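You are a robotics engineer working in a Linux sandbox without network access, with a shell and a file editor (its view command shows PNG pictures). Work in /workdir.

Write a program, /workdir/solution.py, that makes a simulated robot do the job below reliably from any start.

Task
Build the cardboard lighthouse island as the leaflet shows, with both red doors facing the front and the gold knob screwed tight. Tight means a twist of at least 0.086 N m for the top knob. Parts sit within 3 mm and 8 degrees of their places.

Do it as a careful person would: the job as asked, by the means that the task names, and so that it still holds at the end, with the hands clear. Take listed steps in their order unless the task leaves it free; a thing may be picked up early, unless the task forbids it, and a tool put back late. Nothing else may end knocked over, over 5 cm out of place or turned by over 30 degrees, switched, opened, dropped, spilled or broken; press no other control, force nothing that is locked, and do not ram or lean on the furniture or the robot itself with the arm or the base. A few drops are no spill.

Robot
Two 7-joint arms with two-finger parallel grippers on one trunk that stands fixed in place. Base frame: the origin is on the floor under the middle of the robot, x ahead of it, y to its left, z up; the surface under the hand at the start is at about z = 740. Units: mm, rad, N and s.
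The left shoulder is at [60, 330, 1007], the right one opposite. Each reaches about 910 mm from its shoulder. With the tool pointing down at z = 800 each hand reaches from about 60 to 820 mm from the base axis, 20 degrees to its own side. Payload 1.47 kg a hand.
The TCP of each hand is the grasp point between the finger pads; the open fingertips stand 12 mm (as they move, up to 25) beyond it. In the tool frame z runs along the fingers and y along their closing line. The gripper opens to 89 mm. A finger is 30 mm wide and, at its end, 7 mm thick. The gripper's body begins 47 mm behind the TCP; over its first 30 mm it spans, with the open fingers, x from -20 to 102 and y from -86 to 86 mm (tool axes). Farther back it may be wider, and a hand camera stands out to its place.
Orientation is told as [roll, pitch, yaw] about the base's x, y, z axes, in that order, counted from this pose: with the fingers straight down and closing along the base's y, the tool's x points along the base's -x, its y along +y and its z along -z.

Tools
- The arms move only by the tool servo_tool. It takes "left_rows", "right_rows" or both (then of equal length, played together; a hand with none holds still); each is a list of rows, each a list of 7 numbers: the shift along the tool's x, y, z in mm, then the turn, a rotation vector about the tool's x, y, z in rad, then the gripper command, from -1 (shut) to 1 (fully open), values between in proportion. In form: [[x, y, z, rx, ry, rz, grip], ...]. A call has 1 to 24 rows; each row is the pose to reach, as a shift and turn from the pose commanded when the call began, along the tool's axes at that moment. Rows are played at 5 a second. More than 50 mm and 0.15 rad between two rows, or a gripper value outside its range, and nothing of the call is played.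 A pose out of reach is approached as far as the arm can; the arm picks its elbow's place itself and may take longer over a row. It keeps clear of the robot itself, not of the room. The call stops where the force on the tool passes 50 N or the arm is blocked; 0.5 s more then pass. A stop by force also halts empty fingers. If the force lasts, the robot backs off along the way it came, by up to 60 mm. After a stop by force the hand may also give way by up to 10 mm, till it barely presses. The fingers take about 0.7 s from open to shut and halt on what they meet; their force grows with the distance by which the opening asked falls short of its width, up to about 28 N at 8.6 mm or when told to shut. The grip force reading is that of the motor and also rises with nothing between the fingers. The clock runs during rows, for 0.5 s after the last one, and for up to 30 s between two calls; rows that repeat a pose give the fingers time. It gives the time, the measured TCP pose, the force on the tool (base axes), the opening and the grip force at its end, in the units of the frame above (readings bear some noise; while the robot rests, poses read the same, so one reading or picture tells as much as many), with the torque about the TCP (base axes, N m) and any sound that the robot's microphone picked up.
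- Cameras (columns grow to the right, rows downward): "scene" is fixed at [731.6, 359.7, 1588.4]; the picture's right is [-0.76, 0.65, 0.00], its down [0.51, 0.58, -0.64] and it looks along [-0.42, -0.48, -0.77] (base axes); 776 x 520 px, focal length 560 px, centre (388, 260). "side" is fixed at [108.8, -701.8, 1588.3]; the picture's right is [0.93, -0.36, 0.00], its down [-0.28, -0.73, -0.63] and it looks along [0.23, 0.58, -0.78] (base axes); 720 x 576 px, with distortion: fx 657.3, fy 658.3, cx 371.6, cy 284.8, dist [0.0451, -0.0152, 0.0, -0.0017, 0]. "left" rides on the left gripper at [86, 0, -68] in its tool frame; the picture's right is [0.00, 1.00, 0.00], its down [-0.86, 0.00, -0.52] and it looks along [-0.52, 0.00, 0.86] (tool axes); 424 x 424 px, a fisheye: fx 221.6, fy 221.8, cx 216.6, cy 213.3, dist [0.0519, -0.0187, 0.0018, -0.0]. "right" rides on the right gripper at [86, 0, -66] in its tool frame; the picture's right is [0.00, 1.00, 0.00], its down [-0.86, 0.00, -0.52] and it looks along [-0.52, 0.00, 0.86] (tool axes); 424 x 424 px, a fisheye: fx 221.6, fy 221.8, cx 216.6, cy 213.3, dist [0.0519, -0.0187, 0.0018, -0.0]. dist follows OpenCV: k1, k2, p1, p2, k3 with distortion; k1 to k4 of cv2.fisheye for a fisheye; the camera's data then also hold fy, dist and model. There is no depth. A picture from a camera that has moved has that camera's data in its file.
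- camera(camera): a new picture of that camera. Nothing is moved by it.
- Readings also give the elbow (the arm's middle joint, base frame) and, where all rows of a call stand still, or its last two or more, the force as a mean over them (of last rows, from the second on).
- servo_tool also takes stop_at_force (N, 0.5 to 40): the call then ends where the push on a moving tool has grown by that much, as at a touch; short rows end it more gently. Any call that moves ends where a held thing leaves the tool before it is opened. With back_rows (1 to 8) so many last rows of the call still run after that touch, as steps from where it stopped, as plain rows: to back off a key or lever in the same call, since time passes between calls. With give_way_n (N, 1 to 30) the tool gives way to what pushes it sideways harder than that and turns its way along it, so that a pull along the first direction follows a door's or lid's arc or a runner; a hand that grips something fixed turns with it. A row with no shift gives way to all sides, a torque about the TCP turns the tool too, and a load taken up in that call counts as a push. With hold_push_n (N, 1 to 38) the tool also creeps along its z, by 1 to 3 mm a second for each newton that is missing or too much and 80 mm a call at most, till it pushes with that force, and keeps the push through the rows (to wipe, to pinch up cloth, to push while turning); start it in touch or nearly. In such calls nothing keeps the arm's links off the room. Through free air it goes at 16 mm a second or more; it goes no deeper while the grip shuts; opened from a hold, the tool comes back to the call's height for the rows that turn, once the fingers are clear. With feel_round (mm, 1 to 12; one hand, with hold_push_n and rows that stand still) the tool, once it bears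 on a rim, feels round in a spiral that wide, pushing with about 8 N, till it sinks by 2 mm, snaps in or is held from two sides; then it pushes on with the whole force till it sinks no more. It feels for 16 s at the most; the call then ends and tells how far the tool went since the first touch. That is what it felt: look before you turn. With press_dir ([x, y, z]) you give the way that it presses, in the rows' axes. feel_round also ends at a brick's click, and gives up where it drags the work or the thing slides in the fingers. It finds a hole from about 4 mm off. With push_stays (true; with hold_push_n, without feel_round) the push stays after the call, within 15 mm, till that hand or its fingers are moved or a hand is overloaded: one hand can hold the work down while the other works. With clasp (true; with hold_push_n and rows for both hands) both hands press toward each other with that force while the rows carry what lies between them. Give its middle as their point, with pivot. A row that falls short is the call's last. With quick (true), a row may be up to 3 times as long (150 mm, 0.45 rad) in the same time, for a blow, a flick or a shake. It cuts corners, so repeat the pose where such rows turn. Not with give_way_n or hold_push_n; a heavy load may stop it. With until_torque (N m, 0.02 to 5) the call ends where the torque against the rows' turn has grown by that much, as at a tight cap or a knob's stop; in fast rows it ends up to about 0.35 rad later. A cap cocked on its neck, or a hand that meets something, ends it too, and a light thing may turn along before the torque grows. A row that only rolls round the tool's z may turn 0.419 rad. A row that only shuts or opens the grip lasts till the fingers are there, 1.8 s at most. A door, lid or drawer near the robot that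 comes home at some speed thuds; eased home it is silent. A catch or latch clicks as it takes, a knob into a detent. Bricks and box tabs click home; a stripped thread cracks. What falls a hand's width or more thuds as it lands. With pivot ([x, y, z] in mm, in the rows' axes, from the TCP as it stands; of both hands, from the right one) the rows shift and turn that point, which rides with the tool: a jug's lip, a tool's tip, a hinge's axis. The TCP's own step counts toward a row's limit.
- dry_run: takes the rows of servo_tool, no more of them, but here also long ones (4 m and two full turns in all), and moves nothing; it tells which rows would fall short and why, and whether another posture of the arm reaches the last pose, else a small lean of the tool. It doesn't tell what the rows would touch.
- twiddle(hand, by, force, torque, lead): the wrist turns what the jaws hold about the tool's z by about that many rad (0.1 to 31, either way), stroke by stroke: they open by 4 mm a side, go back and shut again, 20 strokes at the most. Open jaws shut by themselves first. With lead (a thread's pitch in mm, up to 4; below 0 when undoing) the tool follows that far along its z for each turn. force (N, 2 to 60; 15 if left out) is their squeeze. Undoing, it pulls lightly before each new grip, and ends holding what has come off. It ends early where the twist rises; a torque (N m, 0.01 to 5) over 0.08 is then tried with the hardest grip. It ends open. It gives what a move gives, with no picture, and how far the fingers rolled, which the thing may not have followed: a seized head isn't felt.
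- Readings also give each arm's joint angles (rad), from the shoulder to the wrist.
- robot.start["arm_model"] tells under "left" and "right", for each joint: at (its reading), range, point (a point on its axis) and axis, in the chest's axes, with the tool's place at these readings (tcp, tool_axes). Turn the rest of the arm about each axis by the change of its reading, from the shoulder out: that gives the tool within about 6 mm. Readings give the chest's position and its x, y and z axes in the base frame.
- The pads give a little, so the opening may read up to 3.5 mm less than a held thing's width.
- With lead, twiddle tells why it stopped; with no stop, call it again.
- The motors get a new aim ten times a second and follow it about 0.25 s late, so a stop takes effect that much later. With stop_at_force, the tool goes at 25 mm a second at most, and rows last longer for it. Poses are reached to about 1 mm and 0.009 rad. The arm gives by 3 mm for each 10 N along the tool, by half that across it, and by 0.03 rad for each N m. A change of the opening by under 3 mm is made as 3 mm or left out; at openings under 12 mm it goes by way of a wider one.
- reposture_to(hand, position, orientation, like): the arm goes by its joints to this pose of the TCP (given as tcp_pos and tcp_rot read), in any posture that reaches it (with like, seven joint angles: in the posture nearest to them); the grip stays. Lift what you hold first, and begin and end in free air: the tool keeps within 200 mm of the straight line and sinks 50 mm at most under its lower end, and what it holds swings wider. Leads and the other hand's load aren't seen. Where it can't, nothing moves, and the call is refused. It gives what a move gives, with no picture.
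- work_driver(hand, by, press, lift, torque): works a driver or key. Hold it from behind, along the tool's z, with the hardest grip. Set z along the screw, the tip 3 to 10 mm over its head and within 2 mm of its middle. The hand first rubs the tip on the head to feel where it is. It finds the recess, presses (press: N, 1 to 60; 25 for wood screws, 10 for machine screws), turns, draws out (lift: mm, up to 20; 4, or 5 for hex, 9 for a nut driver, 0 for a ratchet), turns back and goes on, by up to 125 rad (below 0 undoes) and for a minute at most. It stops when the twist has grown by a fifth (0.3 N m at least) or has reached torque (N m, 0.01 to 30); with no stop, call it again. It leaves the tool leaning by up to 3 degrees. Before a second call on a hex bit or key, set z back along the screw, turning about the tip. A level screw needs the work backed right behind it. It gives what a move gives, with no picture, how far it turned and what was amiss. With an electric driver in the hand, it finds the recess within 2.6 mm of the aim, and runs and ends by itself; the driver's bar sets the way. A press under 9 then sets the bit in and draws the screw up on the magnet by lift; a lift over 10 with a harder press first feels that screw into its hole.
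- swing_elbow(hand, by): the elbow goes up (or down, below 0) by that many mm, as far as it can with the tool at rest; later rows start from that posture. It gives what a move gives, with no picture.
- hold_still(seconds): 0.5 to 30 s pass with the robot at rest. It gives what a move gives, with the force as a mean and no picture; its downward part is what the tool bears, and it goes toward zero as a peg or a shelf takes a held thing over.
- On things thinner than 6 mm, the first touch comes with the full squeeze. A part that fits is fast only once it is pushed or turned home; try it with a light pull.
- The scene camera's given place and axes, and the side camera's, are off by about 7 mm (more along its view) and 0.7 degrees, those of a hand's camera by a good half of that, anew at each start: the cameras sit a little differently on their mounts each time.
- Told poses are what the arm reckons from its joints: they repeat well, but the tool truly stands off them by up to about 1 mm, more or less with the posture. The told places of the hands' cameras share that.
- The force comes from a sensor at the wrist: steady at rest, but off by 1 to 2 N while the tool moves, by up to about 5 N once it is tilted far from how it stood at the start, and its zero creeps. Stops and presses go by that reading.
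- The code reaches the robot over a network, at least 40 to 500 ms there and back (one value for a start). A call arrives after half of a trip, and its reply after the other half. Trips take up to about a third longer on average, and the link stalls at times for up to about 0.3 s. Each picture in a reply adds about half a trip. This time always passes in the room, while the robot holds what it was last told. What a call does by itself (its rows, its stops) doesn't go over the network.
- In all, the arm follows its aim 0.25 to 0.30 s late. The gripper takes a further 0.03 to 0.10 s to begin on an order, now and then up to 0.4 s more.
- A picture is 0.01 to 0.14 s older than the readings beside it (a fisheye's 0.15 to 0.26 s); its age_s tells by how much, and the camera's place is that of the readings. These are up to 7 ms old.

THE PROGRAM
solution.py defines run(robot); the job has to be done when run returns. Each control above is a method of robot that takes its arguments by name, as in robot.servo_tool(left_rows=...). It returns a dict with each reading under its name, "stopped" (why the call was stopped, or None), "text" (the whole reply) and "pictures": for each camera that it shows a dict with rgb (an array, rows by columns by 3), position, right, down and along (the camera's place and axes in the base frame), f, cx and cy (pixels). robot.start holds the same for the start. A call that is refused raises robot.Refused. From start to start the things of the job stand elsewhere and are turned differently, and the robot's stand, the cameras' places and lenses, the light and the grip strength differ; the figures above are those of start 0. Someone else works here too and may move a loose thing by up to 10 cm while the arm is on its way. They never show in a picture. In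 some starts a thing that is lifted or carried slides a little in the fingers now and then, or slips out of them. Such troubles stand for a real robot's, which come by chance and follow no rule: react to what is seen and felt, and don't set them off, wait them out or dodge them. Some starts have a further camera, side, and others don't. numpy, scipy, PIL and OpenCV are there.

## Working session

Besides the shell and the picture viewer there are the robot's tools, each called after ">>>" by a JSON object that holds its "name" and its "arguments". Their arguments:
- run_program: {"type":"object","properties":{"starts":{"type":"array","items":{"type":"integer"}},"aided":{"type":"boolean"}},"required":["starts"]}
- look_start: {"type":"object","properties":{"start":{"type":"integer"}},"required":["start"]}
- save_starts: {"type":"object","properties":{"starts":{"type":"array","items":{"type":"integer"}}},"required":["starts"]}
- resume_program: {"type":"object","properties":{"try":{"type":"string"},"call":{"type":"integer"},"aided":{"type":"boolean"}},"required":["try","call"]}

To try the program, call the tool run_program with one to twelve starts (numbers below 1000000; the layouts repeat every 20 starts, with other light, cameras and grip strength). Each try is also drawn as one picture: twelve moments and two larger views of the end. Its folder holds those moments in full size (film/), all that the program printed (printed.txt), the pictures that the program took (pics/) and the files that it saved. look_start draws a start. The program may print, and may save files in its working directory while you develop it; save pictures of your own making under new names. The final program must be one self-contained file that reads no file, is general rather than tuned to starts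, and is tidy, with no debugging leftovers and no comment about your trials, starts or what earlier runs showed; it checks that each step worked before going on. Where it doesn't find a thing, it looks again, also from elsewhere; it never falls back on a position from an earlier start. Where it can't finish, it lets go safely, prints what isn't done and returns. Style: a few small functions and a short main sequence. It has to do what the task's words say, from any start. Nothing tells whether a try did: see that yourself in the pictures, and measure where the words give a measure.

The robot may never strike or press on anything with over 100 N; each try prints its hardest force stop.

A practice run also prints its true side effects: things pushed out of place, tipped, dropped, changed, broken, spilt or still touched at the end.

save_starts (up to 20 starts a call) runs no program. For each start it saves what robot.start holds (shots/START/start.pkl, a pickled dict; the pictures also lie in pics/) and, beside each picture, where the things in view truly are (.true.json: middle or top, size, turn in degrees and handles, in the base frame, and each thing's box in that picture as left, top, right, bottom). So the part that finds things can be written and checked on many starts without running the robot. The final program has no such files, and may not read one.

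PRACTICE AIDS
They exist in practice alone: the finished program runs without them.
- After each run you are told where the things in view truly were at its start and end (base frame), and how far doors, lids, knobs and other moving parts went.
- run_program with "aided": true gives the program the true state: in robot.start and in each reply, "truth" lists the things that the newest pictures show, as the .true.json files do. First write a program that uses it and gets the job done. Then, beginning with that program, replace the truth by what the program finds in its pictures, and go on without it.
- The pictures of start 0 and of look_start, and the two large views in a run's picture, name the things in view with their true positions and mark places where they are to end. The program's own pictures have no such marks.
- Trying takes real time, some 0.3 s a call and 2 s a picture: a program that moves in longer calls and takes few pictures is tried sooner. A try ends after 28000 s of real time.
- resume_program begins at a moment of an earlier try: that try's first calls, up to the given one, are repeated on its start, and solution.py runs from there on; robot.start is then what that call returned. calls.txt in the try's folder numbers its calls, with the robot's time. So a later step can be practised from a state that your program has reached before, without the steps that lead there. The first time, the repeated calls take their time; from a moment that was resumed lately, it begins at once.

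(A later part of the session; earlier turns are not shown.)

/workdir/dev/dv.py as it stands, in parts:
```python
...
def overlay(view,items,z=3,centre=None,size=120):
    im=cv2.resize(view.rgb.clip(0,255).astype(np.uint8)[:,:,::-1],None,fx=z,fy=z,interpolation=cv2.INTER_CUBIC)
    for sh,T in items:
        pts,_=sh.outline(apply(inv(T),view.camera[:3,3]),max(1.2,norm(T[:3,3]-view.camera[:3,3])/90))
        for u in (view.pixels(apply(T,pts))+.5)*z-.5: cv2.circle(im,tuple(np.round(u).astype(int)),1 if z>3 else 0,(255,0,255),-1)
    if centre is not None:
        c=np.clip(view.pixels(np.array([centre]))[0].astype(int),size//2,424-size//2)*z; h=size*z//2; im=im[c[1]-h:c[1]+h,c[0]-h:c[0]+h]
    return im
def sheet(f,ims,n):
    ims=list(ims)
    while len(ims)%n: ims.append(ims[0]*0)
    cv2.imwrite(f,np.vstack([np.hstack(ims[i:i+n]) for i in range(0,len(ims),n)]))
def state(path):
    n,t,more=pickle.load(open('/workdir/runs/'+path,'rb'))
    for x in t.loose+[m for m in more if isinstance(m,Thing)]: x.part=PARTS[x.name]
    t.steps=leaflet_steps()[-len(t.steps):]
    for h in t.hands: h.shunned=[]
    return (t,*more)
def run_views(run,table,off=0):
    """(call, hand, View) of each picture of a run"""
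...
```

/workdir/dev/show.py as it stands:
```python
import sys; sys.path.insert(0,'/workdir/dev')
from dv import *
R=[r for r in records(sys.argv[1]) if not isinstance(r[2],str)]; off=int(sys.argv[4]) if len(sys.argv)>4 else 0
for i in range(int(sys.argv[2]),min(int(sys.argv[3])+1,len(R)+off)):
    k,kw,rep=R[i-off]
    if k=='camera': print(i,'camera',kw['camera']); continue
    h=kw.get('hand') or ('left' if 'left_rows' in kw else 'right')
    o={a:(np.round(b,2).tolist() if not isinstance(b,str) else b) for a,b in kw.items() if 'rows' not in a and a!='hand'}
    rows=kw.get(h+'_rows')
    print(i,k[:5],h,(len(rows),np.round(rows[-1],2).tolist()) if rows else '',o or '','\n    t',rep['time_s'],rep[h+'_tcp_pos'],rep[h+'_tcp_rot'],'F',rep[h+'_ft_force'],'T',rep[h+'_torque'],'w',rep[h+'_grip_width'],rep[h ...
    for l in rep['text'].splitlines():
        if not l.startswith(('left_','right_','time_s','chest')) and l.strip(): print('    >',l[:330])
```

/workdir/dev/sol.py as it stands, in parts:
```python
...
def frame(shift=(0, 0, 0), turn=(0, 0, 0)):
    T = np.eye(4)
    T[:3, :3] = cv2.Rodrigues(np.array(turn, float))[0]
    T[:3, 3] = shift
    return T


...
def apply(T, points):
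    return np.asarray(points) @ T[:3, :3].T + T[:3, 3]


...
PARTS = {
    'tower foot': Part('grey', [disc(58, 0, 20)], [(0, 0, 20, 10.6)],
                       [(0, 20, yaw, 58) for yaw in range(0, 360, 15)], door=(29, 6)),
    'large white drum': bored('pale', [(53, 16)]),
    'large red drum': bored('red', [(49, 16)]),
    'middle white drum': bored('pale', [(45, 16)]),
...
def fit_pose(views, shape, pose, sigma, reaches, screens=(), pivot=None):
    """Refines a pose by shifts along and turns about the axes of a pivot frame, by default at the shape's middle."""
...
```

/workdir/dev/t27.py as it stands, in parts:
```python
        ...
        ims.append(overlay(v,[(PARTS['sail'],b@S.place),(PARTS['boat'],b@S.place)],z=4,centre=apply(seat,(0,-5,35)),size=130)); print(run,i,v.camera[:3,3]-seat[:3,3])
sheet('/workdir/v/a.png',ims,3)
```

>>> {"name": "run_program", "arguments": {"starts": [100,101,102,103,104,105,106,107]}}

```text
start 100: the program ran to its end; ended at 1354 s after 566 calls; force stops 0; side effects: none; picture: runs/032_start100/film.png
truly, at the start (base frame, mm): tower foot middle [355.0, 90.0, 759.0], turned -20.0 degrees; large white drum middle [440.0, 185.0, 757.0], turned -90.0 degrees; large red drum middle [270.0, -295.0, 757.0], turned -90.0 degrees; middle white drum middle [419.0, -294.0, 757.0], turned 101.0 degrees; middle red drum middle [251.0, 89.0, 757.0], turned -180.0 degrees; small white drum middle [352.0, 223.0, 757.0], turned -13.0 degrees; small red drum middle [379.0, -376.0, 757.0], turned 125.0 degrees; gallery disc middle [270.0, 185.0, 755.0], turned -90.0 degrees; lantern drum middle [267.0, -434.0, 759.0], turned -111.0 degrees; tower roof middle [440.0, 85.0, 757.0], turned -90.0 degrees;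 cottage middle [341.0, -289.0, 761.0], turned -92.0 degrees; cottage roof middle [443.0, -432.0, 757.0], turned -75.0 degrees; chimney pot middle [497.0, 188.0, 757.0], turned -171.0 degrees; chimney pot middle [237.0, -217.0, 757.0], turned -67.0 degrees; fir tree middle [525.0, -300.0, 783.0], turned -90.0 degrees; fir tree middle [609.0, -406.0, 777.0], turned 12.0 degrees
truly, at the end (base frame, mm): tower foot middle [446.0, -42.0, 791.0], turned -91.0 degrees; large white drum middle [447.0, -42.0, 809.0], turned -122.0 degrees; large red drum middle [447.0, -42.0, 825.0], turned -47.0 degrees; middle white drum middle [447.0, -42.0, 841.0], turned 177.0 degrees; middle red drum middle [447.0, -42.0, 857.0], turned 139.0 degrees; small white drum middle [447.0, -42.0, 873.0], turned -45.0 degrees; small red drum middle [447.0, -41.0, 889.0], turned 164.0 degrees; gallery disc middle [447.0, -41.0, 903.0], turned -100.0 degrees; lantern drum middle [447.0, -41.0, 919.0], turned -49.0 degrees; tower roof middle [447.0, -42.0, 937.0], turned -108.0 degrees; cottage middle [467.0, -140.0, 793.0], turned -91.0 degrees; cottage roof middle [467.0, -139.0, 813.0], turned -91.0 degrees; chimney pot middle [468.0, -125.0, 829.0], turned 116.0 degrees; chimney pot middle [467.0, -154.0, 829.0], turned -62.0 degrees; fir tree middle [409.0, -139.0, 797.0], turned -43.0 degrees; fir tree middle [390.0, -85.0, 797.0], turned -75.0 degrees
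Trouble with the large red drum: the fingers met something beside the large red drum.
Trouble with the large red drum: the large red drum is no longer where it was.
The lighthouse island is built.

start 101: the program ran to its end; ended at 1279 s after 557 calls; force stops 0; side effects: none; picture: runs/032_start101/film.png
truly, at the start (base frame, mm): tower foot middle [555.0, 90.0, 759.0], turned -20.0 degrees; large white drum middle [633.0, 227.0, 757.0], turned 21.0 degrees; large red drum middle [479.0, -328.0, 757.0], turned -77.0 degrees; middle white drum middle [663.0, -317.0, 757.0], turned 89.0 degrees; middle red drum middle [455.0, 95.0, 757.0], turned 35.0 degrees; small white drum middle [560.0, 221.0, 757.0], turned -16.0 degrees; small red drum middle [473.0, -473.0, 754.0], turned 3.0 degrees; gallery disc middle [449.0, 185.0, 755.0], turned 135.0 degrees; lantern drum middle [445.0, -419.0, 759.0], turned 167.0 degrees; tower roof middle [640.0, 85.0, 757.0], turned -90.0 degrees; cottage middle [546.0, -320.0, 761.0], turned 7.0 degrees; cottage roof middle [611.0, -445.0, 757.0], turned 94.0 degrees; chimney pot middle [758.0, 154.0, 757.0], turned -58.0 degrees; chimney pot middle [450.0, -213.0, 757.0], turned -2.0 degrees; fir tree middle [794.0, -354.0, 777.0], turned 5.0 degrees; fir tree middle [799.0, -430.0, 777.0], turned -163.0 degrees
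truly, at the end (base frame, mm): tower foot middle [651.0, -40.0, 791.0], turned -91.0 degrees; large white drum middle [651.0, -39.0, 809.0], turned -12.0 degrees; large red drum middle [651.0, -40.0, 825.0], turned 42.0 degrees; middle white drum middle [651.0, -39.0, 841.0], turned 160.0 degrees; middle red drum middle [651.0, -39.0, 857.0], turned 60.0 degrees; small white drum middle [651.0, -40.0, 873.0], turned -43.0 degrees; small red drum middle [651.0, -39.0, 889.0], turned 75.0 degrees; gallery disc middle [651.0, -39.0, 903.0], turned 120.0 degrees; lantern drum middle [651.0, -39.0, 919.0], turned -164.0 degrees; tower roof middle [651.0, -40.0, 937.0], turned -119.0 degrees; cottage middle [672.0, -138.0, 793.0], turned -92.0 degrees; cottage roof middle [671.0, -137.0, 813.0], turned 89.0 degrees; chimney pot middle [672.0, -153.0, 829.0], turned 9.0 degrees; chimney pot middle [672.0, -123.0, 829.0], turned -99.0 degrees; fir tree middle [614.0, -137.0, 797.0], turned 113.0 degrees; fir tree middle [594.0, -83.0, 797.0], turned -30.0 degrees
Trouble with the large red drum: the large red drum slipped out.
The lighthouse island is built.

start 102: the program ran to its end; ended at 1189 s after 509 calls; force stops 0; side effects: none; picture: runs/032_start102/film.png
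truly, at the start (base frame, mm): tower foot middle [455.0, 190.0, 759.0], turned -20.0 degrees; large white drum middle [519.0, 332.0, 757.0], turned -45.0 degrees; large red drum middle [332.0, -38.0, 757.0], turned 107.0 degrees; middle white drum middle [552.0, -218.0, 757.0], turned -161.0 degrees; middle red drum middle [352.0, 165.0, 757.0], turned 19.0 degrees; small white drum middle [436.0, 311.0, 757.0], turned -58.0 degrees; small red drum middle [424.0, -300.0, 757.0], turned -15.0 degrees; gallery disc middle [370.0, 285.0, 755.0], turned -90.0 degrees; lantern drum middle [314.0, -258.0, 759.0], turned -131.0 degrees; tower roof middle [540.0, 185.0, 757.0], turned -90.0 degrees; cottage middle [454.0, -226.0, 761.0], turned -154.0 degrees; cottage roof middle [524.0, -330.0, 757.0], turned 46.0 degrees; chimney pot middle [645.0, 276.0, 757.0], turned 147.0 degrees; chimney pot middle [403.0, -77.0, 757.0], turned 75.0 degrees; fir tree middle [625.0, -200.0, 783.0], turned -90.0 degrees; fir tree middle [370.0, -284.0, 777.0], turned -23.0 degrees
truly, at the end (base frame, mm): tower foot middle [547.0, 57.0, 791.0], turned -91.0 degrees; large white drum middle [547.0, 58.0, 809.0], turned -110.0 degrees; large red drum middle [548.0, 57.0, 825.0], turned 66.0 degrees; middle white drum middle [548.0, 57.0, 841.0], turned -87.0 degrees; middle red drum middle [547.0, 57.0, 857.0], turned -40.0 degrees; small white drum middle [547.0, 57.0, 873.0], turned -80.0 degrees; small red drum middle [547.0, 57.0, 889.0], turned -51.0 degrees; gallery disc middle [547.0, 57.0, 903.0], turned -117.0 degrees; lantern drum middle [547.0, 57.0, 919.0], turned -61.0 degrees; tower roof middle [547.0, 57.0, 937.0], turned -97.0 degrees; cottage middle [569.0,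 -40.0, 793.0], turned -90.0 degrees; cottage roof middle [569.0, -41.0, 813.0], turned -90.0 degrees; chimney pot middle [569.0, -26.0, 829.0], turned 74.0 degrees; chimney pot middle [569.0, -56.0, 829.0], turned -148.0 degrees; fir tree middle [511.0, -41.0, 797.0], turned -113.0 degrees; fir tree middle [491.0, 13.0, 797.0], turned 151.0 degrees
Trouble with the middle white drum: the middle white drum slipped out.
The lighthouse island is built.

start 103: the program ran to its end; ended at 1796 s after 780 calls; force stops 0; side effects: none; picture: runs/032_start103/film.png
truly, at the start (base frame, mm): tower foot middle [405.0, 140.0, 759.0], turned -20.0 degrees; large white drum middle [468.0, 255.0, 757.0], turned -95.0 degrees; large red drum middle [283.0, -238.0, 757.0], turned -137.0 degrees; middle white drum middle [476.0, -268.0, 757.0], turned 163.0 degrees; middle red drum middle [320.0, 162.0, 757.0], turned -15.0 degrees; small white drum middle [305.0, 91.0, 757.0], turned 78.0 degrees; small red drum middle [370.0, -414.0, 757.0], turned -139.0 degrees; gallery disc middle [552.0, 278.0, 755.0], turned -76.0 degrees; lantern drum middle [400.0, -333.0, 759.0], turned -86.0 degrees; tower roof middle [490.0, 135.0, 757.0], turned -90.0 degrees; cottage middle [399.0, -224.0, 761.0], turned 114.0 degrees; cottage roof middle [661.0, -400.0, 757.0], turned -22.0 degrees; chimney pot middle [588.0, 220.0, 757.0], turned 116.0 degrees; chimney pot middle [348.0, -179.0, 757.0], turned 165.0 degrees; fir tree middle [481.0, -201.0, 765.0], turned -29.0 degrees; fir tree middle [465.0, -418.0, 768.0], turned 17.0 degrees
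truly, at the end (base frame, mm): tower foot middle [527.0, 18.0, 791.0], turned -79.0 degrees; large white drum middle [528.0, 18.0, 809.0], turned -89.0 degrees; large red drum middle [528.0, 18.0, 825.0], turned 131.0 degrees; middle white drum middle [528.0, 18.0, 841.0], turned -174.0 degrees; middle red drum middle [528.0, 18.0, 857.0], turned -4.0 degrees; small white drum middle [527.0, 18.0, 873.0], turned 109.0 degrees; small red drum middle [527.0, 18.0, 889.0], turned -24.0 degrees; gallery disc middle [528.0, 18.0, 903.0], turned -91.0 degrees; lantern drum middle [527.0, 18.0, 919.0], turned -33.0 degrees; tower roof middle [528.0, 18.0, 937.0], turned -80.0 degrees; cottage middle [568.0, -74.0, 793.0], turned -79.0 degrees; cottage roof middle [568.0, -74.0, 813.0], turned -79.0 degrees; chimney pot middle [565.0, -59.0, 829.0], turned 66.0 degrees; chimney pot middle [571.0, -89.0, 829.0], turned 72.0 degrees; fir tree middle [481.0, -36.0, 797.0], turned -36.0 degrees; fir tree middle [511.0, -86.0, 797.0], turned -96.0 degrees
Trouble with the middle red drum: the middle red drum is no longer where it was.
Trouble with the cottage roof: the cottage roof slipped out.
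Trouble with the cottage roof: the fingers met something beside the cottage roof.
Trouble with the cottage roof: the cottage roof is no longer where it was.
Trouble with the cottage roof: the cottage roof is no longer where it was.
Trouble with the cottage roof: the cottage roof doesn't go on.
Trouble with the cottage roof: the base is no longer where it was.
Trouble with the fir tree: the fir tree is no longer where it was.
The lighthouse island is built.

start 104: the program ran to its end; ended at 2807 s after 1207 calls; force stops 0; side effects: none; picture: runs/032_start104/film.png
truly, at the start (base frame, mm): tower foot middle [467.0, 208.0, 759.0], turned 162.0 degrees; large white drum middle [512.0, 314.0, 757.0], turned 74.0 degrees; large red drum middle [353.0, -166.0, 757.0], turned -58.0 degrees; middle white drum middle [373.0, -68.0, 757.0], turned -85.0 degrees; middle red drum middle [378.0, 154.0, 757.0], turned 119.0 degrees; small white drum middle [662.0, 265.0, 757.0], turned -7.0 degrees; small red drum middle [325.0, -375.0, 753.0], turned 34.0 degrees; gallery disc middle [388.0, 311.0, 755.0], turned -17.0 degrees; lantern drum middle [436.0, -298.0, 759.0], turned 84.0 degrees; tower roof middle [540.0, 185.0, 757.0], turned -90.0 degrees; cottage middle [455.0, -227.0, 761.0], turned 2.0 degrees; cottage roof middle [565.0, -261.0, 757.0], turned 178.0 degrees; chimney pot middle [593.0, 324.0, 757.0], turned -6.0 degrees; chimney pot middle [640.0, -78.0, 757.0], turned 121.0 degrees; fir tree middle [699.0, -246.0, 777.0], turned -168.0 degrees; fir tree middle [717.0, -341.0, 777.0], turned -7.0 degrees
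truly, at the end (base frame, mm): tower foot middle [546.0, 59.0, 791.0], turned -89.0 degrees; large white drum middle [546.0, 59.0, 809.0], turned 45.0 degrees; large red drum middle [546.0, 60.0, 825.0], turned -41.0 degrees; middle white drum middle [546.0, 60.0, 841.0], turned -46.0 degrees; middle red drum middle [546.0, 60.0, 857.0], turned 61.0 degrees; small white drum middle [546.0, 60.0, 873.0], turned -20.0 degrees; small red drum middle [546.0, 60.0, 889.0], turned 151.0 degrees; gallery disc middle [546.0, 60.0, 903.0], turned -35.0 degrees; lantern drum middle [546.0, 60.0, 919.0], turned 128.0 degrees; tower roof middle [546.0, 60.0, 937.0], turned -107.0 degrees; cottage middle [570.0, -38.0, 793.0], turned -89.0 degrees; cottage roof middle [570.0, -38.0, 813.0], turned 91.0 degrees; chimney pot middle [570.0, -53.0, 829.0], turned -76.0 degrees; chimney pot middle [570.0, -23.0, 829.0], turned -127.0 degrees; fir tree middle [512.0, -39.0, 797.0], turned 138.0 degrees; fir tree middle [491.0, 14.0, 797.0], turned -118.0 degrees
Trouble with the gallery disc: the gallery disc is no longer where it was.
Trouble with the sail: the sail is not at its place.
Trouble with the sail: the sail is no longer where it was.
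Trouble with the sail: the sail is not at its place.
Trouble with the sail: the sail doesn't go on.
Trouble with the sail: the right hand didn't arrive (out of reach).
Trouble with the sail: the sail is not at its place.
Trouble with the sail: the fingers did not close on the sail.
Trouble with the sail: the sail had to be drawn into the open.
Trouble with the sail: no hand reaches the sail.
Trouble with the sail: no hand reaches the sail.
Trouble with the sail: no hand reaches the sail.
The lighthouse island is built.

start 105: the program ran to its end; ended at 3488 s after 1535 calls; force stops 0; side effects: none; picture: runs/032_start105/film.png
truly, at the start (base frame, mm): tower foot middle [327.0, 69.0, 759.0], turned -162.0 degrees; large white drum middle [452.0, 211.0, 757.0], turned 93.0 degrees; large red drum middle [245.0, -280.0, 757.0], turned 101.0 degrees; middle white drum middle [439.0, -318.0, 757.0], turned 94.0 degrees; middle red drum middle [250.0, 72.0, 757.0], turned 21.0 degrees; small white drum middle [377.0, 199.0, 757.0], turned -22.0 degrees; small red drum middle [441.0, -460.0, 757.0], turned -180.0 degrees; gallery disc middle [248.0, 177.0, 755.0], turned 64.0 degrees; lantern drum middle [215.0, -404.0, 759.0], turned -64.0 degrees; tower roof middle [440.0, 85.0, 757.0], turned -90.0 degrees; cottage middle [327.0, -301.0, 761.0], turned 69.0 degrees; cottage roof middle [440.0, -395.0, 757.0], turned -75.0 degrees; chimney pot middle [465.0, 130.0, 757.0], turned 64.0 degrees; chimney pot middle [277.0, -221.0, 757.0], turned 93.0 degrees; fir tree middle [220.0, -211.0, 777.0], turned 28.0 degrees; fir tree middle [337.0, -522.0, 756.0], turned -81.0 degrees
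truly, at the end (base frame, mm): tower foot middle [452.0, -44.0, 791.0], turned -91.0 degrees; large white drum middle [451.0, -44.0, 809.0], turned 25.0 degrees; large red drum middle [451.0, -44.0, 825.0], turned 148.0 degrees; middle white drum middle [451.0, -44.0, 841.0], turned -137.0 degrees; middle red drum middle [452.0, -44.0, 857.0], turned -14.0 degrees; small white drum middle [452.0, -44.0, 873.0], turned -36.0 degrees; small red drum middle [452.0, -44.0, 889.0], turned -32.0 degrees; gallery disc middle [452.0, -44.0, 903.0], turned 50.0 degrees; lantern drum middle [452.0, -44.0, 919.0], turned -16.0 degrees; tower roof middle [452.0, -44.0, 937.0], turned -169.0 degrees; cottage middle [470.0, -142.0, 793.0], turned -92.0 degrees; cottage roof middle [470.0, -143.0, 813.0], turned 88.0 degrees; chimney pot middle [465.0, 130.0, 757.0], turned 64.0 degrees; chimney pot middle [277.0, -221.0, 757.0], turned 93.0 degrees; fir tree middle [394.0, -86.0, 797.0], turned 155.0 degrees; fir tree middle [432.0, -88.0, 796.0], turned -64.0 degrees
Trouble with the large white drum: the large white drum slipped out.
Trouble with the cottage roof: the cottage roof slipped out.
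Trouble with the fir tree: the fir tree is not at its place.
Trouble with the fir tree: the fir tree is not at its place.
Trouble with the fir tree: the fir tree is nowhere to be seen.
Trouble with the fir tree: the fir tree is nowhere to be seen.
Trouble with the fir tree: the fir tree is nowhere to be seen.
Trouble with the fir tree: the fir tree is nowhere to be seen.
Trouble with the fir tree: the fir tree is nowhere to be seen.
Trouble with the fir tree: the fir tree is nowhere to be seen.
Trouble with the fir tree: the fir tree is nowhere to be seen.
Trouble with the fir tree: the fir tree is nowhere to be seen.
Trouble with the fir tree: the fir tree is nowhere to be seen.
Trouble with the fir tree: the fir tree is nowhere to be seen.
Trouble with the fir tree: the fir tree is nowhere to be seen.
Trouble with the fir tree: the fir tree is nowhere to be seen.
Trouble with the fir tree: the fir tree is nowhere to be seen.
Stopping. Not done: fir tree, chimney pot, chimney pot

start 106: the program ran to its end; ended at 1158 s after 482 calls; force stops 0; side effects: none; picture: runs/032_start106/film.png
truly, at the start (base frame, mm): tower foot middle [555.0, 140.0, 759.0], turned -20.0 degrees; large white drum middle [650.0, 214.0, 757.0], turned 152.0 degrees; large red drum middle [460.0, -212.0, 757.0], turned -78.0 degrees; middle white drum middle [642.0, -279.0, 757.0], turned 68.0 degrees; middle red drum middle [459.0, 167.0, 757.0], turned 48.0 degrees; small white drum middle [574.0, 232.0, 757.0], turned -152.0 degrees; small red drum middle [445.0, -391.0, 757.0], turned 117.0 degrees; gallery disc middle [480.0, 268.0, 755.0], turned 127.0 degrees; lantern drum middle [541.0, -406.0, 759.0], turned -154.0 degrees; tower roof middle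 [640.0, 135.0, 757.0], turned -90.0 degrees; cottage middle [573.0, -272.0, 761.0], turned 55.0 degrees; cottage roof middle [625.0, -413.0, 757.0], turned -41.0 degrees; chimney pot middle [741.0, 285.0, 757.0], turned 156.0 degrees; chimney pot middle [443.0, -149.0, 757.0], turned 19.0 degrees; fir tree middle [497.0, -288.0, 777.0], turned 55.0 degrees; fir tree middle [812.0, -376.0, 777.0], turned -115.0 degrees
truly, at the end (base frame, mm): tower foot middle [647.0, 9.0, 791.0], turned -90.0 degrees; large white drum middle [648.0, 9.0, 809.0], turned 146.0 degrees; large red drum middle [648.0, 9.0, 825.0], turned -79.0 degrees; middle white drum middle [648.0, 9.0, 841.0], turned 121.0 degrees; middle red drum middle [647.0, 9.0, 857.0], turned 44.0 degrees; small white drum middle [648.0, 9.0, 873.0], turned -177.0 degrees; small red drum middle [648.0, 9.0, 889.0], turned 178.0 degrees; gallery disc middle [647.0, 9.0, 903.0], turned 106.0 degrees; lantern drum middle [648.0, 9.0, 919.0], turned -121.0 degrees; tower roof middle [647.0, 9.0, 937.0], turned -107.0 degrees; cottage middle [669.0, -89.0, 793.0], turned -89.0 degrees; cottage roof middle [670.0, -89.0, 813.0], turned -90.0 degrees; chimney pot middle [670.0, -104.0, 829.0], turned 110.0 degrees; chimney pot middle [670.0, -74.0, 829.0], turned -85.0 degrees; fir tree middle [591.0, -36.0, 797.0], turned -46.0 degrees; fir tree middle [612.0, -89.0, 797.0], turned -88.0 degrees
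The lighthouse island is built.

start 107: the program ran to its end; ended at 1340 s after 516 calls; force stops 0; side effects: none; picture: runs/032_start107/film.png
truly, at the start (base frame, mm): tower foot middle [465.0, 118.0, 759.0], turned -171.0 degrees; large white drum middle [523.0, 210.0, 757.0], turned -64.0 degrees; large red drum middle [345.0, -254.0, 757.0], turned -7.0 degrees; middle white drum middle [548.0, -234.0, 757.0], turned 83.0 degrees; middle red drum middle [385.0, 79.0, 757.0], turned 16.0 degrees; small white drum middle [544.0, 129.0, 757.0], turned 126.0 degrees; small red drum middle [418.0, -361.0, 757.0], turned 176.0 degrees; gallery disc middle [370.0, 235.0, 755.0], turned -90.0 degrees; lantern drum middle [494.0, -377.0, 759.0], turned -28.0 degrees; tower roof middle [621.0, 275.0, 757.0], turned 111.0 degrees; cottage middle [438.0, -219.0, 761.0], turned 20.0 degrees; cottage roof middle [696.0, -350.0, 757.0], turned -47.0 degrees; chimney pot middle [382.0, 287.0, 757.0], turned -92.0 degrees; chimney pot middle [640.0, -207.0, 757.0], turned 32.0 degrees; fir tree middle [539.0, -297.0, 777.0], turned 112.0 degrees; fir tree middle [625.0, -305.0, 783.0], turned -90.0 degrees
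truly, at the end (base frame, mm): tower foot middle [544.0, 9.0, 791.0], turned -89.0 degrees; large white drum middle [544.0, 9.0, 809.0], turned -76.0 degrees; large red drum middle [544.0, 9.0, 825.0], turned 61.0 degrees; middle white drum middle [544.0, 9.0, 841.0], turned 119.0 degrees; middle red drum middle [544.0, 9.0, 857.0], turned 43.0 degrees; small white drum middle [544.0, 9.0, 873.0], turned 127.0 degrees; small red drum middle [544.0, 9.0, 889.0], turned -119.0 degrees; gallery disc middle [545.0, 9.0, 903.0], turned -154.0 degrees; lantern drum middle [544.0, 9.0, 919.0], turned -2.0 degrees; tower roof middle [544.0, 9.0, 937.0], turned 78.0 degrees; cottage middle [568.0, -89.0, 793.0], turned -89.0 degrees; cottage roof middle [568.0, -89.0, 813.0], turned -89.0 degrees; chimney pot middle [568.0, -104.0, 829.0], turned 179.0 degrees; chimney pot middle [568.0, -74.0, 829.0], turned -93.0 degrees; fir tree middle [510.0, -90.0, 797.0], turned 117.0 degrees; fir tree middle [489.0, -36.0, 797.0], turned 180.0 degrees
The lighthouse island is built.
```

```bash
cd /workdir/dev; awk '/== sail/,/== cottage roof/' ../runs/032_start104/log.txt | grep -v 'again \(chim\|fir\|cott\)' | cut -c1-175 | head -120
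```

```text
== sail 382 934
      again sail 0.46>0.43 [-1.16 -0.81 -1.36]
   plan None right cost -0.1 match 0.43 lean 3 wound 96 [ 0.  0. 79.] [ 624.5 -323.6  798.2] tilt 3
      grip 6 6.1 27.1 [-0.6, 0.5, -0.1]
      weight 0.1
      held 0.56/0.56 [-0.8  0.5 -0.8  0.2  0.1  0. ] 6.1
      board 0.74 n 697 [ 0.19 -0.12  0.56] [4.99 5.09 0.53]
      push left 10.3 lowest -1.0 meets 15.6 [0.47 0.45] [-1.2, -0.8, 3.9]
      held 0.54/0.54 [ 0.1  0.   0.1  0.1  0.1 -0. ] 6.1
      board 0.71 n 603 [0.01 0.54 0.18] [4.56 4.2  1.52]
      stuck at 10.9 > 10.1 meets 15.6 [0.72 0.15]
      push left 10.4 lowest -1.0 meets 15.6 [-0.58  0.13] [-0.5, -0.4, 4.0]
      held 0.54/0.54 [-0.1 -0.  -0.1  0.1  0.2 -0. ] 6.1
      board 0.70 n 600 [-0.03 -0.02  0.19] [ 3.98  3.69 -1.05]
      stuck at 10.4 > 10.7 meets 15.6 [-0.24 -0.06]
      board 0.76 n 779 [-0.2   0.22  0.38] [ 1.45  6.24 -1.76]
      seated 0.03 [-0.29 -0.08 -0.85] [ 0.86 -0.97  0.67]
      board 0.66 n 1239 [-1.23  0.03  0.48] [-0.67  3.93 -0.15]
      seated 0.01 [-0.68  0.15 -3.4 ] [-4.03  0.28 -3.4 ]
      board 0.66 n 1245 [0.22 0.19 0.46] [-1.42  2.98  0.33]
      seated 0.01 [-0.02 -0.42 -3.25] [-1.48 -3.89 -1.66]
      board 0.73 n 1014 [ 0.42 -0.72 -0.03] [-0.49  2.78  1.24]
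      seated 0.04 [-0.12 -0.42  1.02] [-3.01  0.85  0.98]
Trouble with the sail: the sail is not at its place.
      board 0.66 n 1253 [-0.2   0.8   0.18] [-0.96  3.63 -1.1 ]
      seated 0.01 [-0.95  0.07 -4.34] [-4.    1.32 -3.37]
      new chimney pot 0.47 [593.35 324.56 757.17] 0
      new sail 0.28 [ 461.47 -134.93  778.35] 38
      again sail 0.28>0.23 [0.95 1.1  0.17]
      new sail 0.28 [ 460.62 -127.09  777.25] 32
      again sail 0.28>0.20 [ 1.25 -1.23  2.83]
Trouble with the sail: the sail is no longer where it was.
      new sail 0.36 [ 462.12 -147.77  763.58] 145
      board 0.68 n 1361 [ 0.28 -0.79 -0.45] [ 0.11 -0.75  1.11]
      seated 0.04 [ 0.45 -0.27  0.3 ] [ 1.63 -0.32  4.98]
      again sail 0.36>0.44 [ 0.81 -1.72 -1.17]
   plan hand_over right cost 0.2 match 0.44 lean 24 wound 294 [-7. -0. 14.] [ 462.9 -149.5  762.4] tilt 144
      grip 6 6.1 27.6 [-0.3, 0.7, -0.2]
      held 0.55/0.59 [-0.   0.3 -0.   0.5  5.  -1. ] 6.1
      offered 0.00 [-1.17 -0.43 -0.42] [60, 55] 135 135
      grip 6 6.1 27.0 [1.1, -0.4, -1.1]
      held 0.50/0.50 [ 1.   0.7  1.  -0.3  0.3  0. ] 6.1
      board 0.74 n 714 [ 0.97 -0.47  0.49] [3.25 3.09 1.09]
      push left 12.7 lowest -1.0 meets 15.6 [ 0.58 -0.73] [0.5, -0.3, 4.2]
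      held 0.48/0.50 [ 4.8 -0.1  4.8  0.9  2.5 -0. ] 6.1
      board 0.74 n 607 [ 0.28 -0.3   0.31] [4.05 2.32 0.36]
      stuck at 9.0 > 0.8 meets 15.6 [-0.58  1.58]
      board 0.74 n 803 [-0.24  0.26 -0.19] [ 3.03  3.99 -0.84]
      seated 0.14 [-0.04 -0.06 -0.03] [ 1.44 -0.95 -1.98]
      board 0.65 n 1256 [-0.13  0.44  0.77] [-4.27  2.98  0.11]
      seated 0.00 [-0.52  0.27 -3.45] [-4.14  1.09 -4.27]
      board 0.66 n 1230 [-0.37 -0.14  0.93] [-4.08  2.35  0.02]
      seated 0.00 [-0.86  0.01 -3.63] [-4.34  0.71 -4.03]
      board 0.73 n 1070 [-0.19 -0.74 -0.01] [-4.34  1.26 -0.99]
      seated 0.01 [-0.19 -0.3   0.75] [-1.57  1.13  0.32]
Trouble with the sail: the sail is not at its place.
      board 0.70 n 1231 [-0.22  0.95  0.21] [ 0.07  0.05 -0.02]
      seated 0.00 [-0.43 -0.28  1.33] [-0.92  0.23 -4.65]
      new sail 0.34 [ 459.45 -134.88  778.2 ] 37
      again sail 0.34>0.28 [ 0.96 -0.18  1.66]
      new sail 0.28 [ 460.41 -135.06  779.87] 35
      again sail 0.28>0.27 [-1.1  -1.32  0.4 ]
      new sail 0.27 [ 459.31 -136.38  780.27] 35
   plan None right cost 0.5 match 0.27 lean 20 wound 112 [-16.  -0.  78.] [ 459.3 -136.4  780.3] tilt 35
      grip 6 6.1 26.9 [-0.3, 0.8, -0.1]
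      held 0.44/0.44 [-0.5  0.6 -0.3  0.3  0.2 -0.1] 6.1
      board 0.77 n 632 [ 0.04  0.24 -0.49] [ 3.92  2.76 -0.47]
      push left 15.4 lowest -1.0 meets 15.6 [ 0.1  -0.18] [0.2, 1.3, 3.2]
      held 0.39/0.39 [-6.   0.  -4.3  0.2  1.5 -0.3] 6.1
      board 0.69 n 591 [-0.39  0.18 -0.14] [4.33 2.3  0.58]
      stuck at 17.6 > 15.6 meets 15.6 [-0.52  6.08]
      push left 16.1 lowest -1.0 meets 15.6 [0.44 0.65] [-0.7, 0.4, 5.0]
      held 0.43/0.43 [ 0.  -0.1  0.  -0.1  0.  -0.2] 6.1
      board 0.71 n 579 [ 0.35 -0.48  0.4 ] [2.5  3.76 1.94]
      stuck at 15.5 > 15.6 meets 15.6 [0.54 0.63]
      push left 15.7 lowest -1.0 meets 15.6 [ 0.17 -0.11] [-1.3, -0.1, 5.1]
      held 0.38/0.38 [ 0.2  0.3  0.2 -0.6  0.1 -0.1] 6.1
      board 0.72 n 579 [-0.    0.01  0.2 ] [1.1  4.11 0.8 ]
      stuck at 15.7 > 15.6 meets 15.6 [0.44 0.24]
      push left 15.5 lowest -1.0 meets 15.6 [1.05 0.61] [-2.2, -0.5, 5.0]
      held 0.39/0.39 [-0.   0.1 -0.  -0.2 -0.1  0. ] 6.1
      board 0.69 n 590 [-0.05 -0.13  0.15] [ 1.59  3.93 -0.07]
      stuck at 15.7 > 15.6 meets 15.6 [0.69 1.28]
      push left 15.6 lowest -1.0 meets 15.6 [0.73 0.56] [-0.9, -0.2, 5.5]
      held 0.39/0.39 [ 0.  -0.1  0.  -0.   0.1 -0.1] 6.1
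      board 0.71 n 586 [ 0.09 -0.38  0.1 ] [2.35 4.55 1.18]
      stuck at 15.4 > 15.6 meets 15.6 [0.07 1.16]
      push left 15.4 lowest -1.0 meets 15.6 [1.23 0.8 ] [-1.8, 0.7, 6.8]
      held 0.38/0.38 [ 0.1 -0.   0.1 -0.  -0.  -0.1] 6.1
      board 0.70 n 585 [-0.17  0.23  0.24] [ 1.78  4.16 -1.03]
      stuck at 15.4 > 15.6 meets 15.6 [ 0.34 -0.57]
      push left 15.5 lowest -1.0 meets 15.6 [-0.02 -0.09] [-1.6, 0.6, 7.6]
      held 0.39/0.39 [ 0.   0.   0.   0.1 -0.1 -0. ] 6.1
      board 0.70 n 587 [ 0.26 -0.04 -0.18] [2.16 3.92 0.76]
      stuck at 15.8 > 15.6 meets 15.6 [ 0.49 -0.62]
      push left 15.5 lowest -1.0 meets 15.6 [-0.05  0.16] [-3.2, -0.3, 6.0]
      held 0.34/0.34 [-0.1  0.2 -0.1 -0.5 -0.2 -0.1] 6.1
      board 0.70 n 592 [ 0.2   0.04 -0.09] [1.52 4.3  0.28]
      stuck at 15.5 > 15.6 meets 15.6 [ 1.31 -0.24]
      push left 15.5 lowest -1.0 meets 15.6 [0.11 0.55] [-3.2, 0.7, 5.9]
      held 0.34/0.34 [ 0.1  0.2  0.1 -0.4 -0.1  0.2] 6.1
      board 0.67 n 601 [-0.06  0.11 -0.05] [1.91 4.69 0.68]
      stuck at 15.4 > 15.6 meets 15.6 [1.13 1.71]
      push left 15.7 lowest -1.0 meets 15.6 [ 0.37 -0.1 ] [-3.3, -0.9, 5.8]
      held 0.34/0.34 [-0.   0.  -0.  -0.   0.3  0.2] 6.1
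      board 0.66 n 597 [0.02 0.19 0.09] [ 1.88  5.39 -1.97]
      stuck at 15.5 > 15.6 meets 15.6 [0.64 2.02]
      push left 15.3 lowest -1.0 meets 15.6 [0.65 0.57] [-1.3, -0.6, 7.1]
      held 0.38/0.38 [-0.2 -0.2 -0.2  0.1  0.  -0.2] 5.8
      board 0.67 n 590 [-0.09 -0.12 -0.19] [ 1.68  4.8  -0.11]
      stuck at 15.6 > 15.6 meets 15.6 [-0.62  2.28]
      push left 15.8 lowest -1.0 meets 15.6 [1.   0.45] [-1.2, 0.8, 7.2]
      held 0.35/0.35 [-0.1 -0.1 -0.1  0.1  0.  -0.2] 5.8
      board 0.71 n 588 [-0.04 -0.17  0.23] [ 2.3   4.58 -0.17]
      stuck at 15.5 > 15.6 meets 15.6 [-1.14  0.53]
      push left 15.4 lowest -1.0 meets 15.6 [0.79 0.17] [-0.9, 0.2, 7.4]
      held 0.39/0.39 [ 0.6 -0.1  0.5  0.2  0.4 -0.2] 5.8
      board 0.72 n 583 [-0.07 -0.17  0.11] [1.89 3.13 1.11]
      stuck at 15.1 > 15.6 meets 15.6 [-1.02 -2.64]
      push left 15.7 lowest -1.0 meets 15.6 [0.   0.38] [-1.1, -0.2, 5.6]
```

View /workdir/runs/032_start104/film.png

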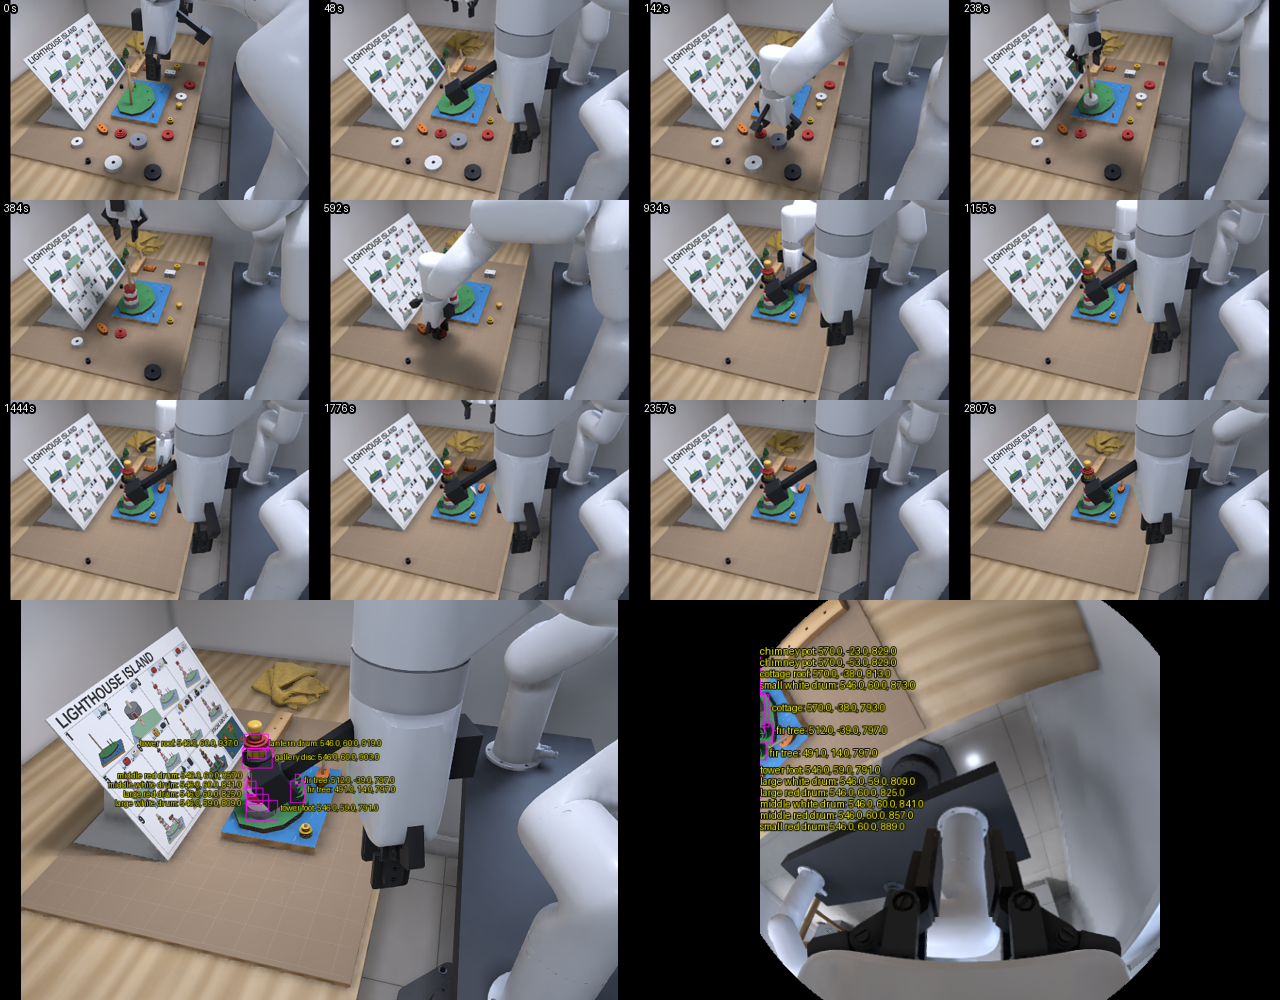

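```bash
cd /workdir/dev; python3 show.py 032_start104 386 412 | grep -v joints | cut -c1-190; cat > t30.py <<'E'
from dv import *
run=sys.argv[1]; t,=state(f'{run}/state_{sys.argv[2]}.pkl'); V=run_views(run,t); ids=[int(a) for a in sys.argv[4:]]
S=t.steps[0]; ims=[]
for i,h,v in V:
    if i in ids:
        b,sup=fit_pose([v],t.model,t.board,[2,2,1,.003,.003,.006],(4,3,2,1.5),(),frame(apply(t.board@S.place,(0,0,16))))
        im=overlay(v,[(PARTS[sys.argv[3]],b@S.place)],z=3,centre=apply(b@S.place,(0,0,20)),size=160); cv2.putText(im,str(i),(3,15),0,.5,(0,255,255),1); ims.append(im)
sheet('/workdir/v/a.png',ims,3)
E
```

```text
386 camera right
387 servo right (15, [0.08, 0.92, 0.28, 0.0, 0.0, -1.57, 1.0])  
    t 947.0 [626.0, -323.5, 859.7] [-0.002, 0.003, -1.548] F [-0.7, -0.1, -0.3] T [0.02, -0.12, 0.01] w 89.0 0.0
388 camera right
389 servo right (5, [15.05, -0.27, 0.25, -0.01, 0.05, 0.1, -0.64])  
    t 950.0 [625.2, -308.2, 859.6] [0.003, 0.056, -1.644] F [-0.5, 0.4, -0.6] T [-0.04, -0.09, 0.01] w 15.7 0.1
390 servo right (5, [-1.74, 0.14, 26.61, 0.0, -0.0, -0.0, -0.64]) {'stop_at_force': 5} 
    t 951.9 [625.3, -308.4, 832.6] [0.002, 0.056, -1.644] F [-0.3, 0.4, -0.2] T [-0.05, -0.06, 0.02] w 15.7 0.0
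391 hold_ right  {'seconds': 2} 
    t 954.5 [625.4, -308.4, 832.8] [0.003, 0.056, -1.644] F [-0.4, 0.5, -0.2] T [-0.06, -0.08, 0.01] w 15.7 0.1
392 servo right (2, [-0.0, 0.0, 0.0, 0.0, -0.0, -0.0, -0.97])  
    t 955.7 [625.3, -308.4, 832.8] [0.002, 0.056, -1.644] F [-0.6, 0.5, -0.1] T [-0.06, -0.08, 0.01] w 6.1 27.1
393 servo right (8, [4.38, 0.06, -8.87, 0.0, -0.06, -0.0, -0.97])  
    t 957.9 [625.6, -304.6, 841.8] [-0.003, 0.0, -1.644] F [-0.4, 0.4, -0.4] T [-0.03, -0.08, 0.02] w 6.1 27.4
394 hold_ right  {'seconds': 2} 
    t 960.4 [625.5, -304.6, 841.7] [-0.003, 0.0, -1.644] F [-0.7, 0.5, -0.3] T [-0.05, -0.13, 0.02] w 6.1 26.5
395 servo right (5, [-0.0, -0.09, -24.0, 0.0, -0.0, 0.0, -0.97])  
    t 962.0 [625.1, -304.8, 866.2] [-0.003, 0.0, -1.644] F [-0.7, 0.1, -0.5] T [0.0, -0.14, 0.01] w 6.1 26.6
396 servo right (11, [209.39, -180.85, -16.89, -0.0, 0.0, -0.09, -0.97])  
    t 964.9 [460.3, -82.7, 883.1] [0.004, 0.0, -1.555] F [-0.3, 0.1, -0.3] T [-0.01, -0.07, 0.02] w 6.1 27.1
397 camera right
398 servo right (3, [0.77, -0.8, 11.5, -0.0, -0.0, -0.0, -0.97])  
    t 966.5 [460.1, -81.8, 871.3] [0.002, 0.0, -1.555] F [0.0, 0.2, -0.6] T [-0.03, -0.02, 0.01] w 6.1 26.9
399 servo right (16, [-0.14, -0.62, 24.7, -0.0, -0.0, -0.0, -0.97]) {'stop_at_force': 3.0} 
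    t 969.9 [459.9, -81.7, 858.1] [0.011, 0.002, -1.547] F [-0.5, -0.1, 0.4] T [0.0, -0.07, 0.02] w 6.1 26.9
    > stopped in row 14 (right hand): the force on the tool changed by as much as was asked; the commanded pose now lies on the row's line, as far along as the tool got
400 servo right (6, [-0.0, -0.0, 0.0, -0.0, 0.0, 0.0, -0.97]) {'hold_push_n': 4.0, 'press_dir': [-0.0, -0.01, 1.0]} 
    t 971.8 [460.0, -81.5, 857.9] [0.011, 0.002, -1.547] F [-1.2, -0.8, 3.9] T [-0.02, -0.02, 0.03] w 6.1 27.0
401 camera right
402 servo right (5, [0.26, -0.64, 11.14, 0.0, -0.01, 0.0, -0.97]) {'stop_at_force': 3.5} 
    t 973.4 [459.1, -81.2, 858.2] [0.011, -0.007, -1.555] F [-0.3, 0.1, 1.0] T [-0.04, -0.09, 0.02] w 6.1 27.3
    > stopped in row 3 (right hand): the force on the tool changed by as much as was asked; the commanded pose now lies on the row's line, as far along as the tool got
403 servo right (6, [0.0, 0.0, 0.0, -0.0, -0.0, 0.0, -0.97]) {'hold_push_n': 4.5, 'press_dir': [0.01, -0.01, 1.0]} 
    t 975.2 [458.9, -81.1, 858.1] [0.012, -0.007, -1.555] F [-0.5, -0.4, 4.0] T [-0.05, -0.09, 0.02] w 6.1 27.1
404 camera right
405 servo right (2, [0.0, 0.0, 0.0, -0.0, -0.0, 0.0, -0.64])  
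    t 976.8 [459.1, -81.0, 856.1] [0.004, -0.008, -1.555] F [-0.3, 0.2, -0.2] T [-0.03, -0.06, 0.0] w 16.0 0.1
406 servo right (4, [-0.4, 0.2, -50.0, 0.0, -0.0, 0.0, -0.64])  
    t 978.2 [458.6, -81.2, 906.2] [0.005, -0.008, -1.555] F [-0.4, 0.1, -0.1] T [-0.01, -0.09, 0.01] w 16.0 0.1
407 camera right
408 servo right (15, [-0.8, 1.43, 5.13, -0.0, 0.01, -1.55, -0.64])  
    t 982.1 [459.9, -82.0, 900.2] [0.003, -0.002, 0.003] F [-0.2, 0.2, -0.2] T [-0.02, -0.04, 0.02] w 16.0 0.1
409 camera right
410 servo right (4, [0.58, -0.01, -1.06, 0.0, 0.0, -0.01, -0.64])  
    t 983.9 [459.8, -82.3, 902.2] [0.004, -0.002, 0.011] F [-0.2, 0.5, -0.4] T [-0.06, -0.05, 0.01] w 16.0 0.1
411 camera right
412 servo right (22, [0.46, 0.07, 0.88, 0.0, -0.0, 2.86, -0.64])  
    t 989.3 [459.3, -82.8, 901.5] [0.005, -0.005, -2.85] F [-0.5, 0.2, -0.4] T [-0.02, -0.09, 0.01] w 16.0 0.0
```

```bash
cd /workdir/dev; python3 t30.py 032_start104 6 sail 397 401 404 407 409 411
```

```text
(no output)
```

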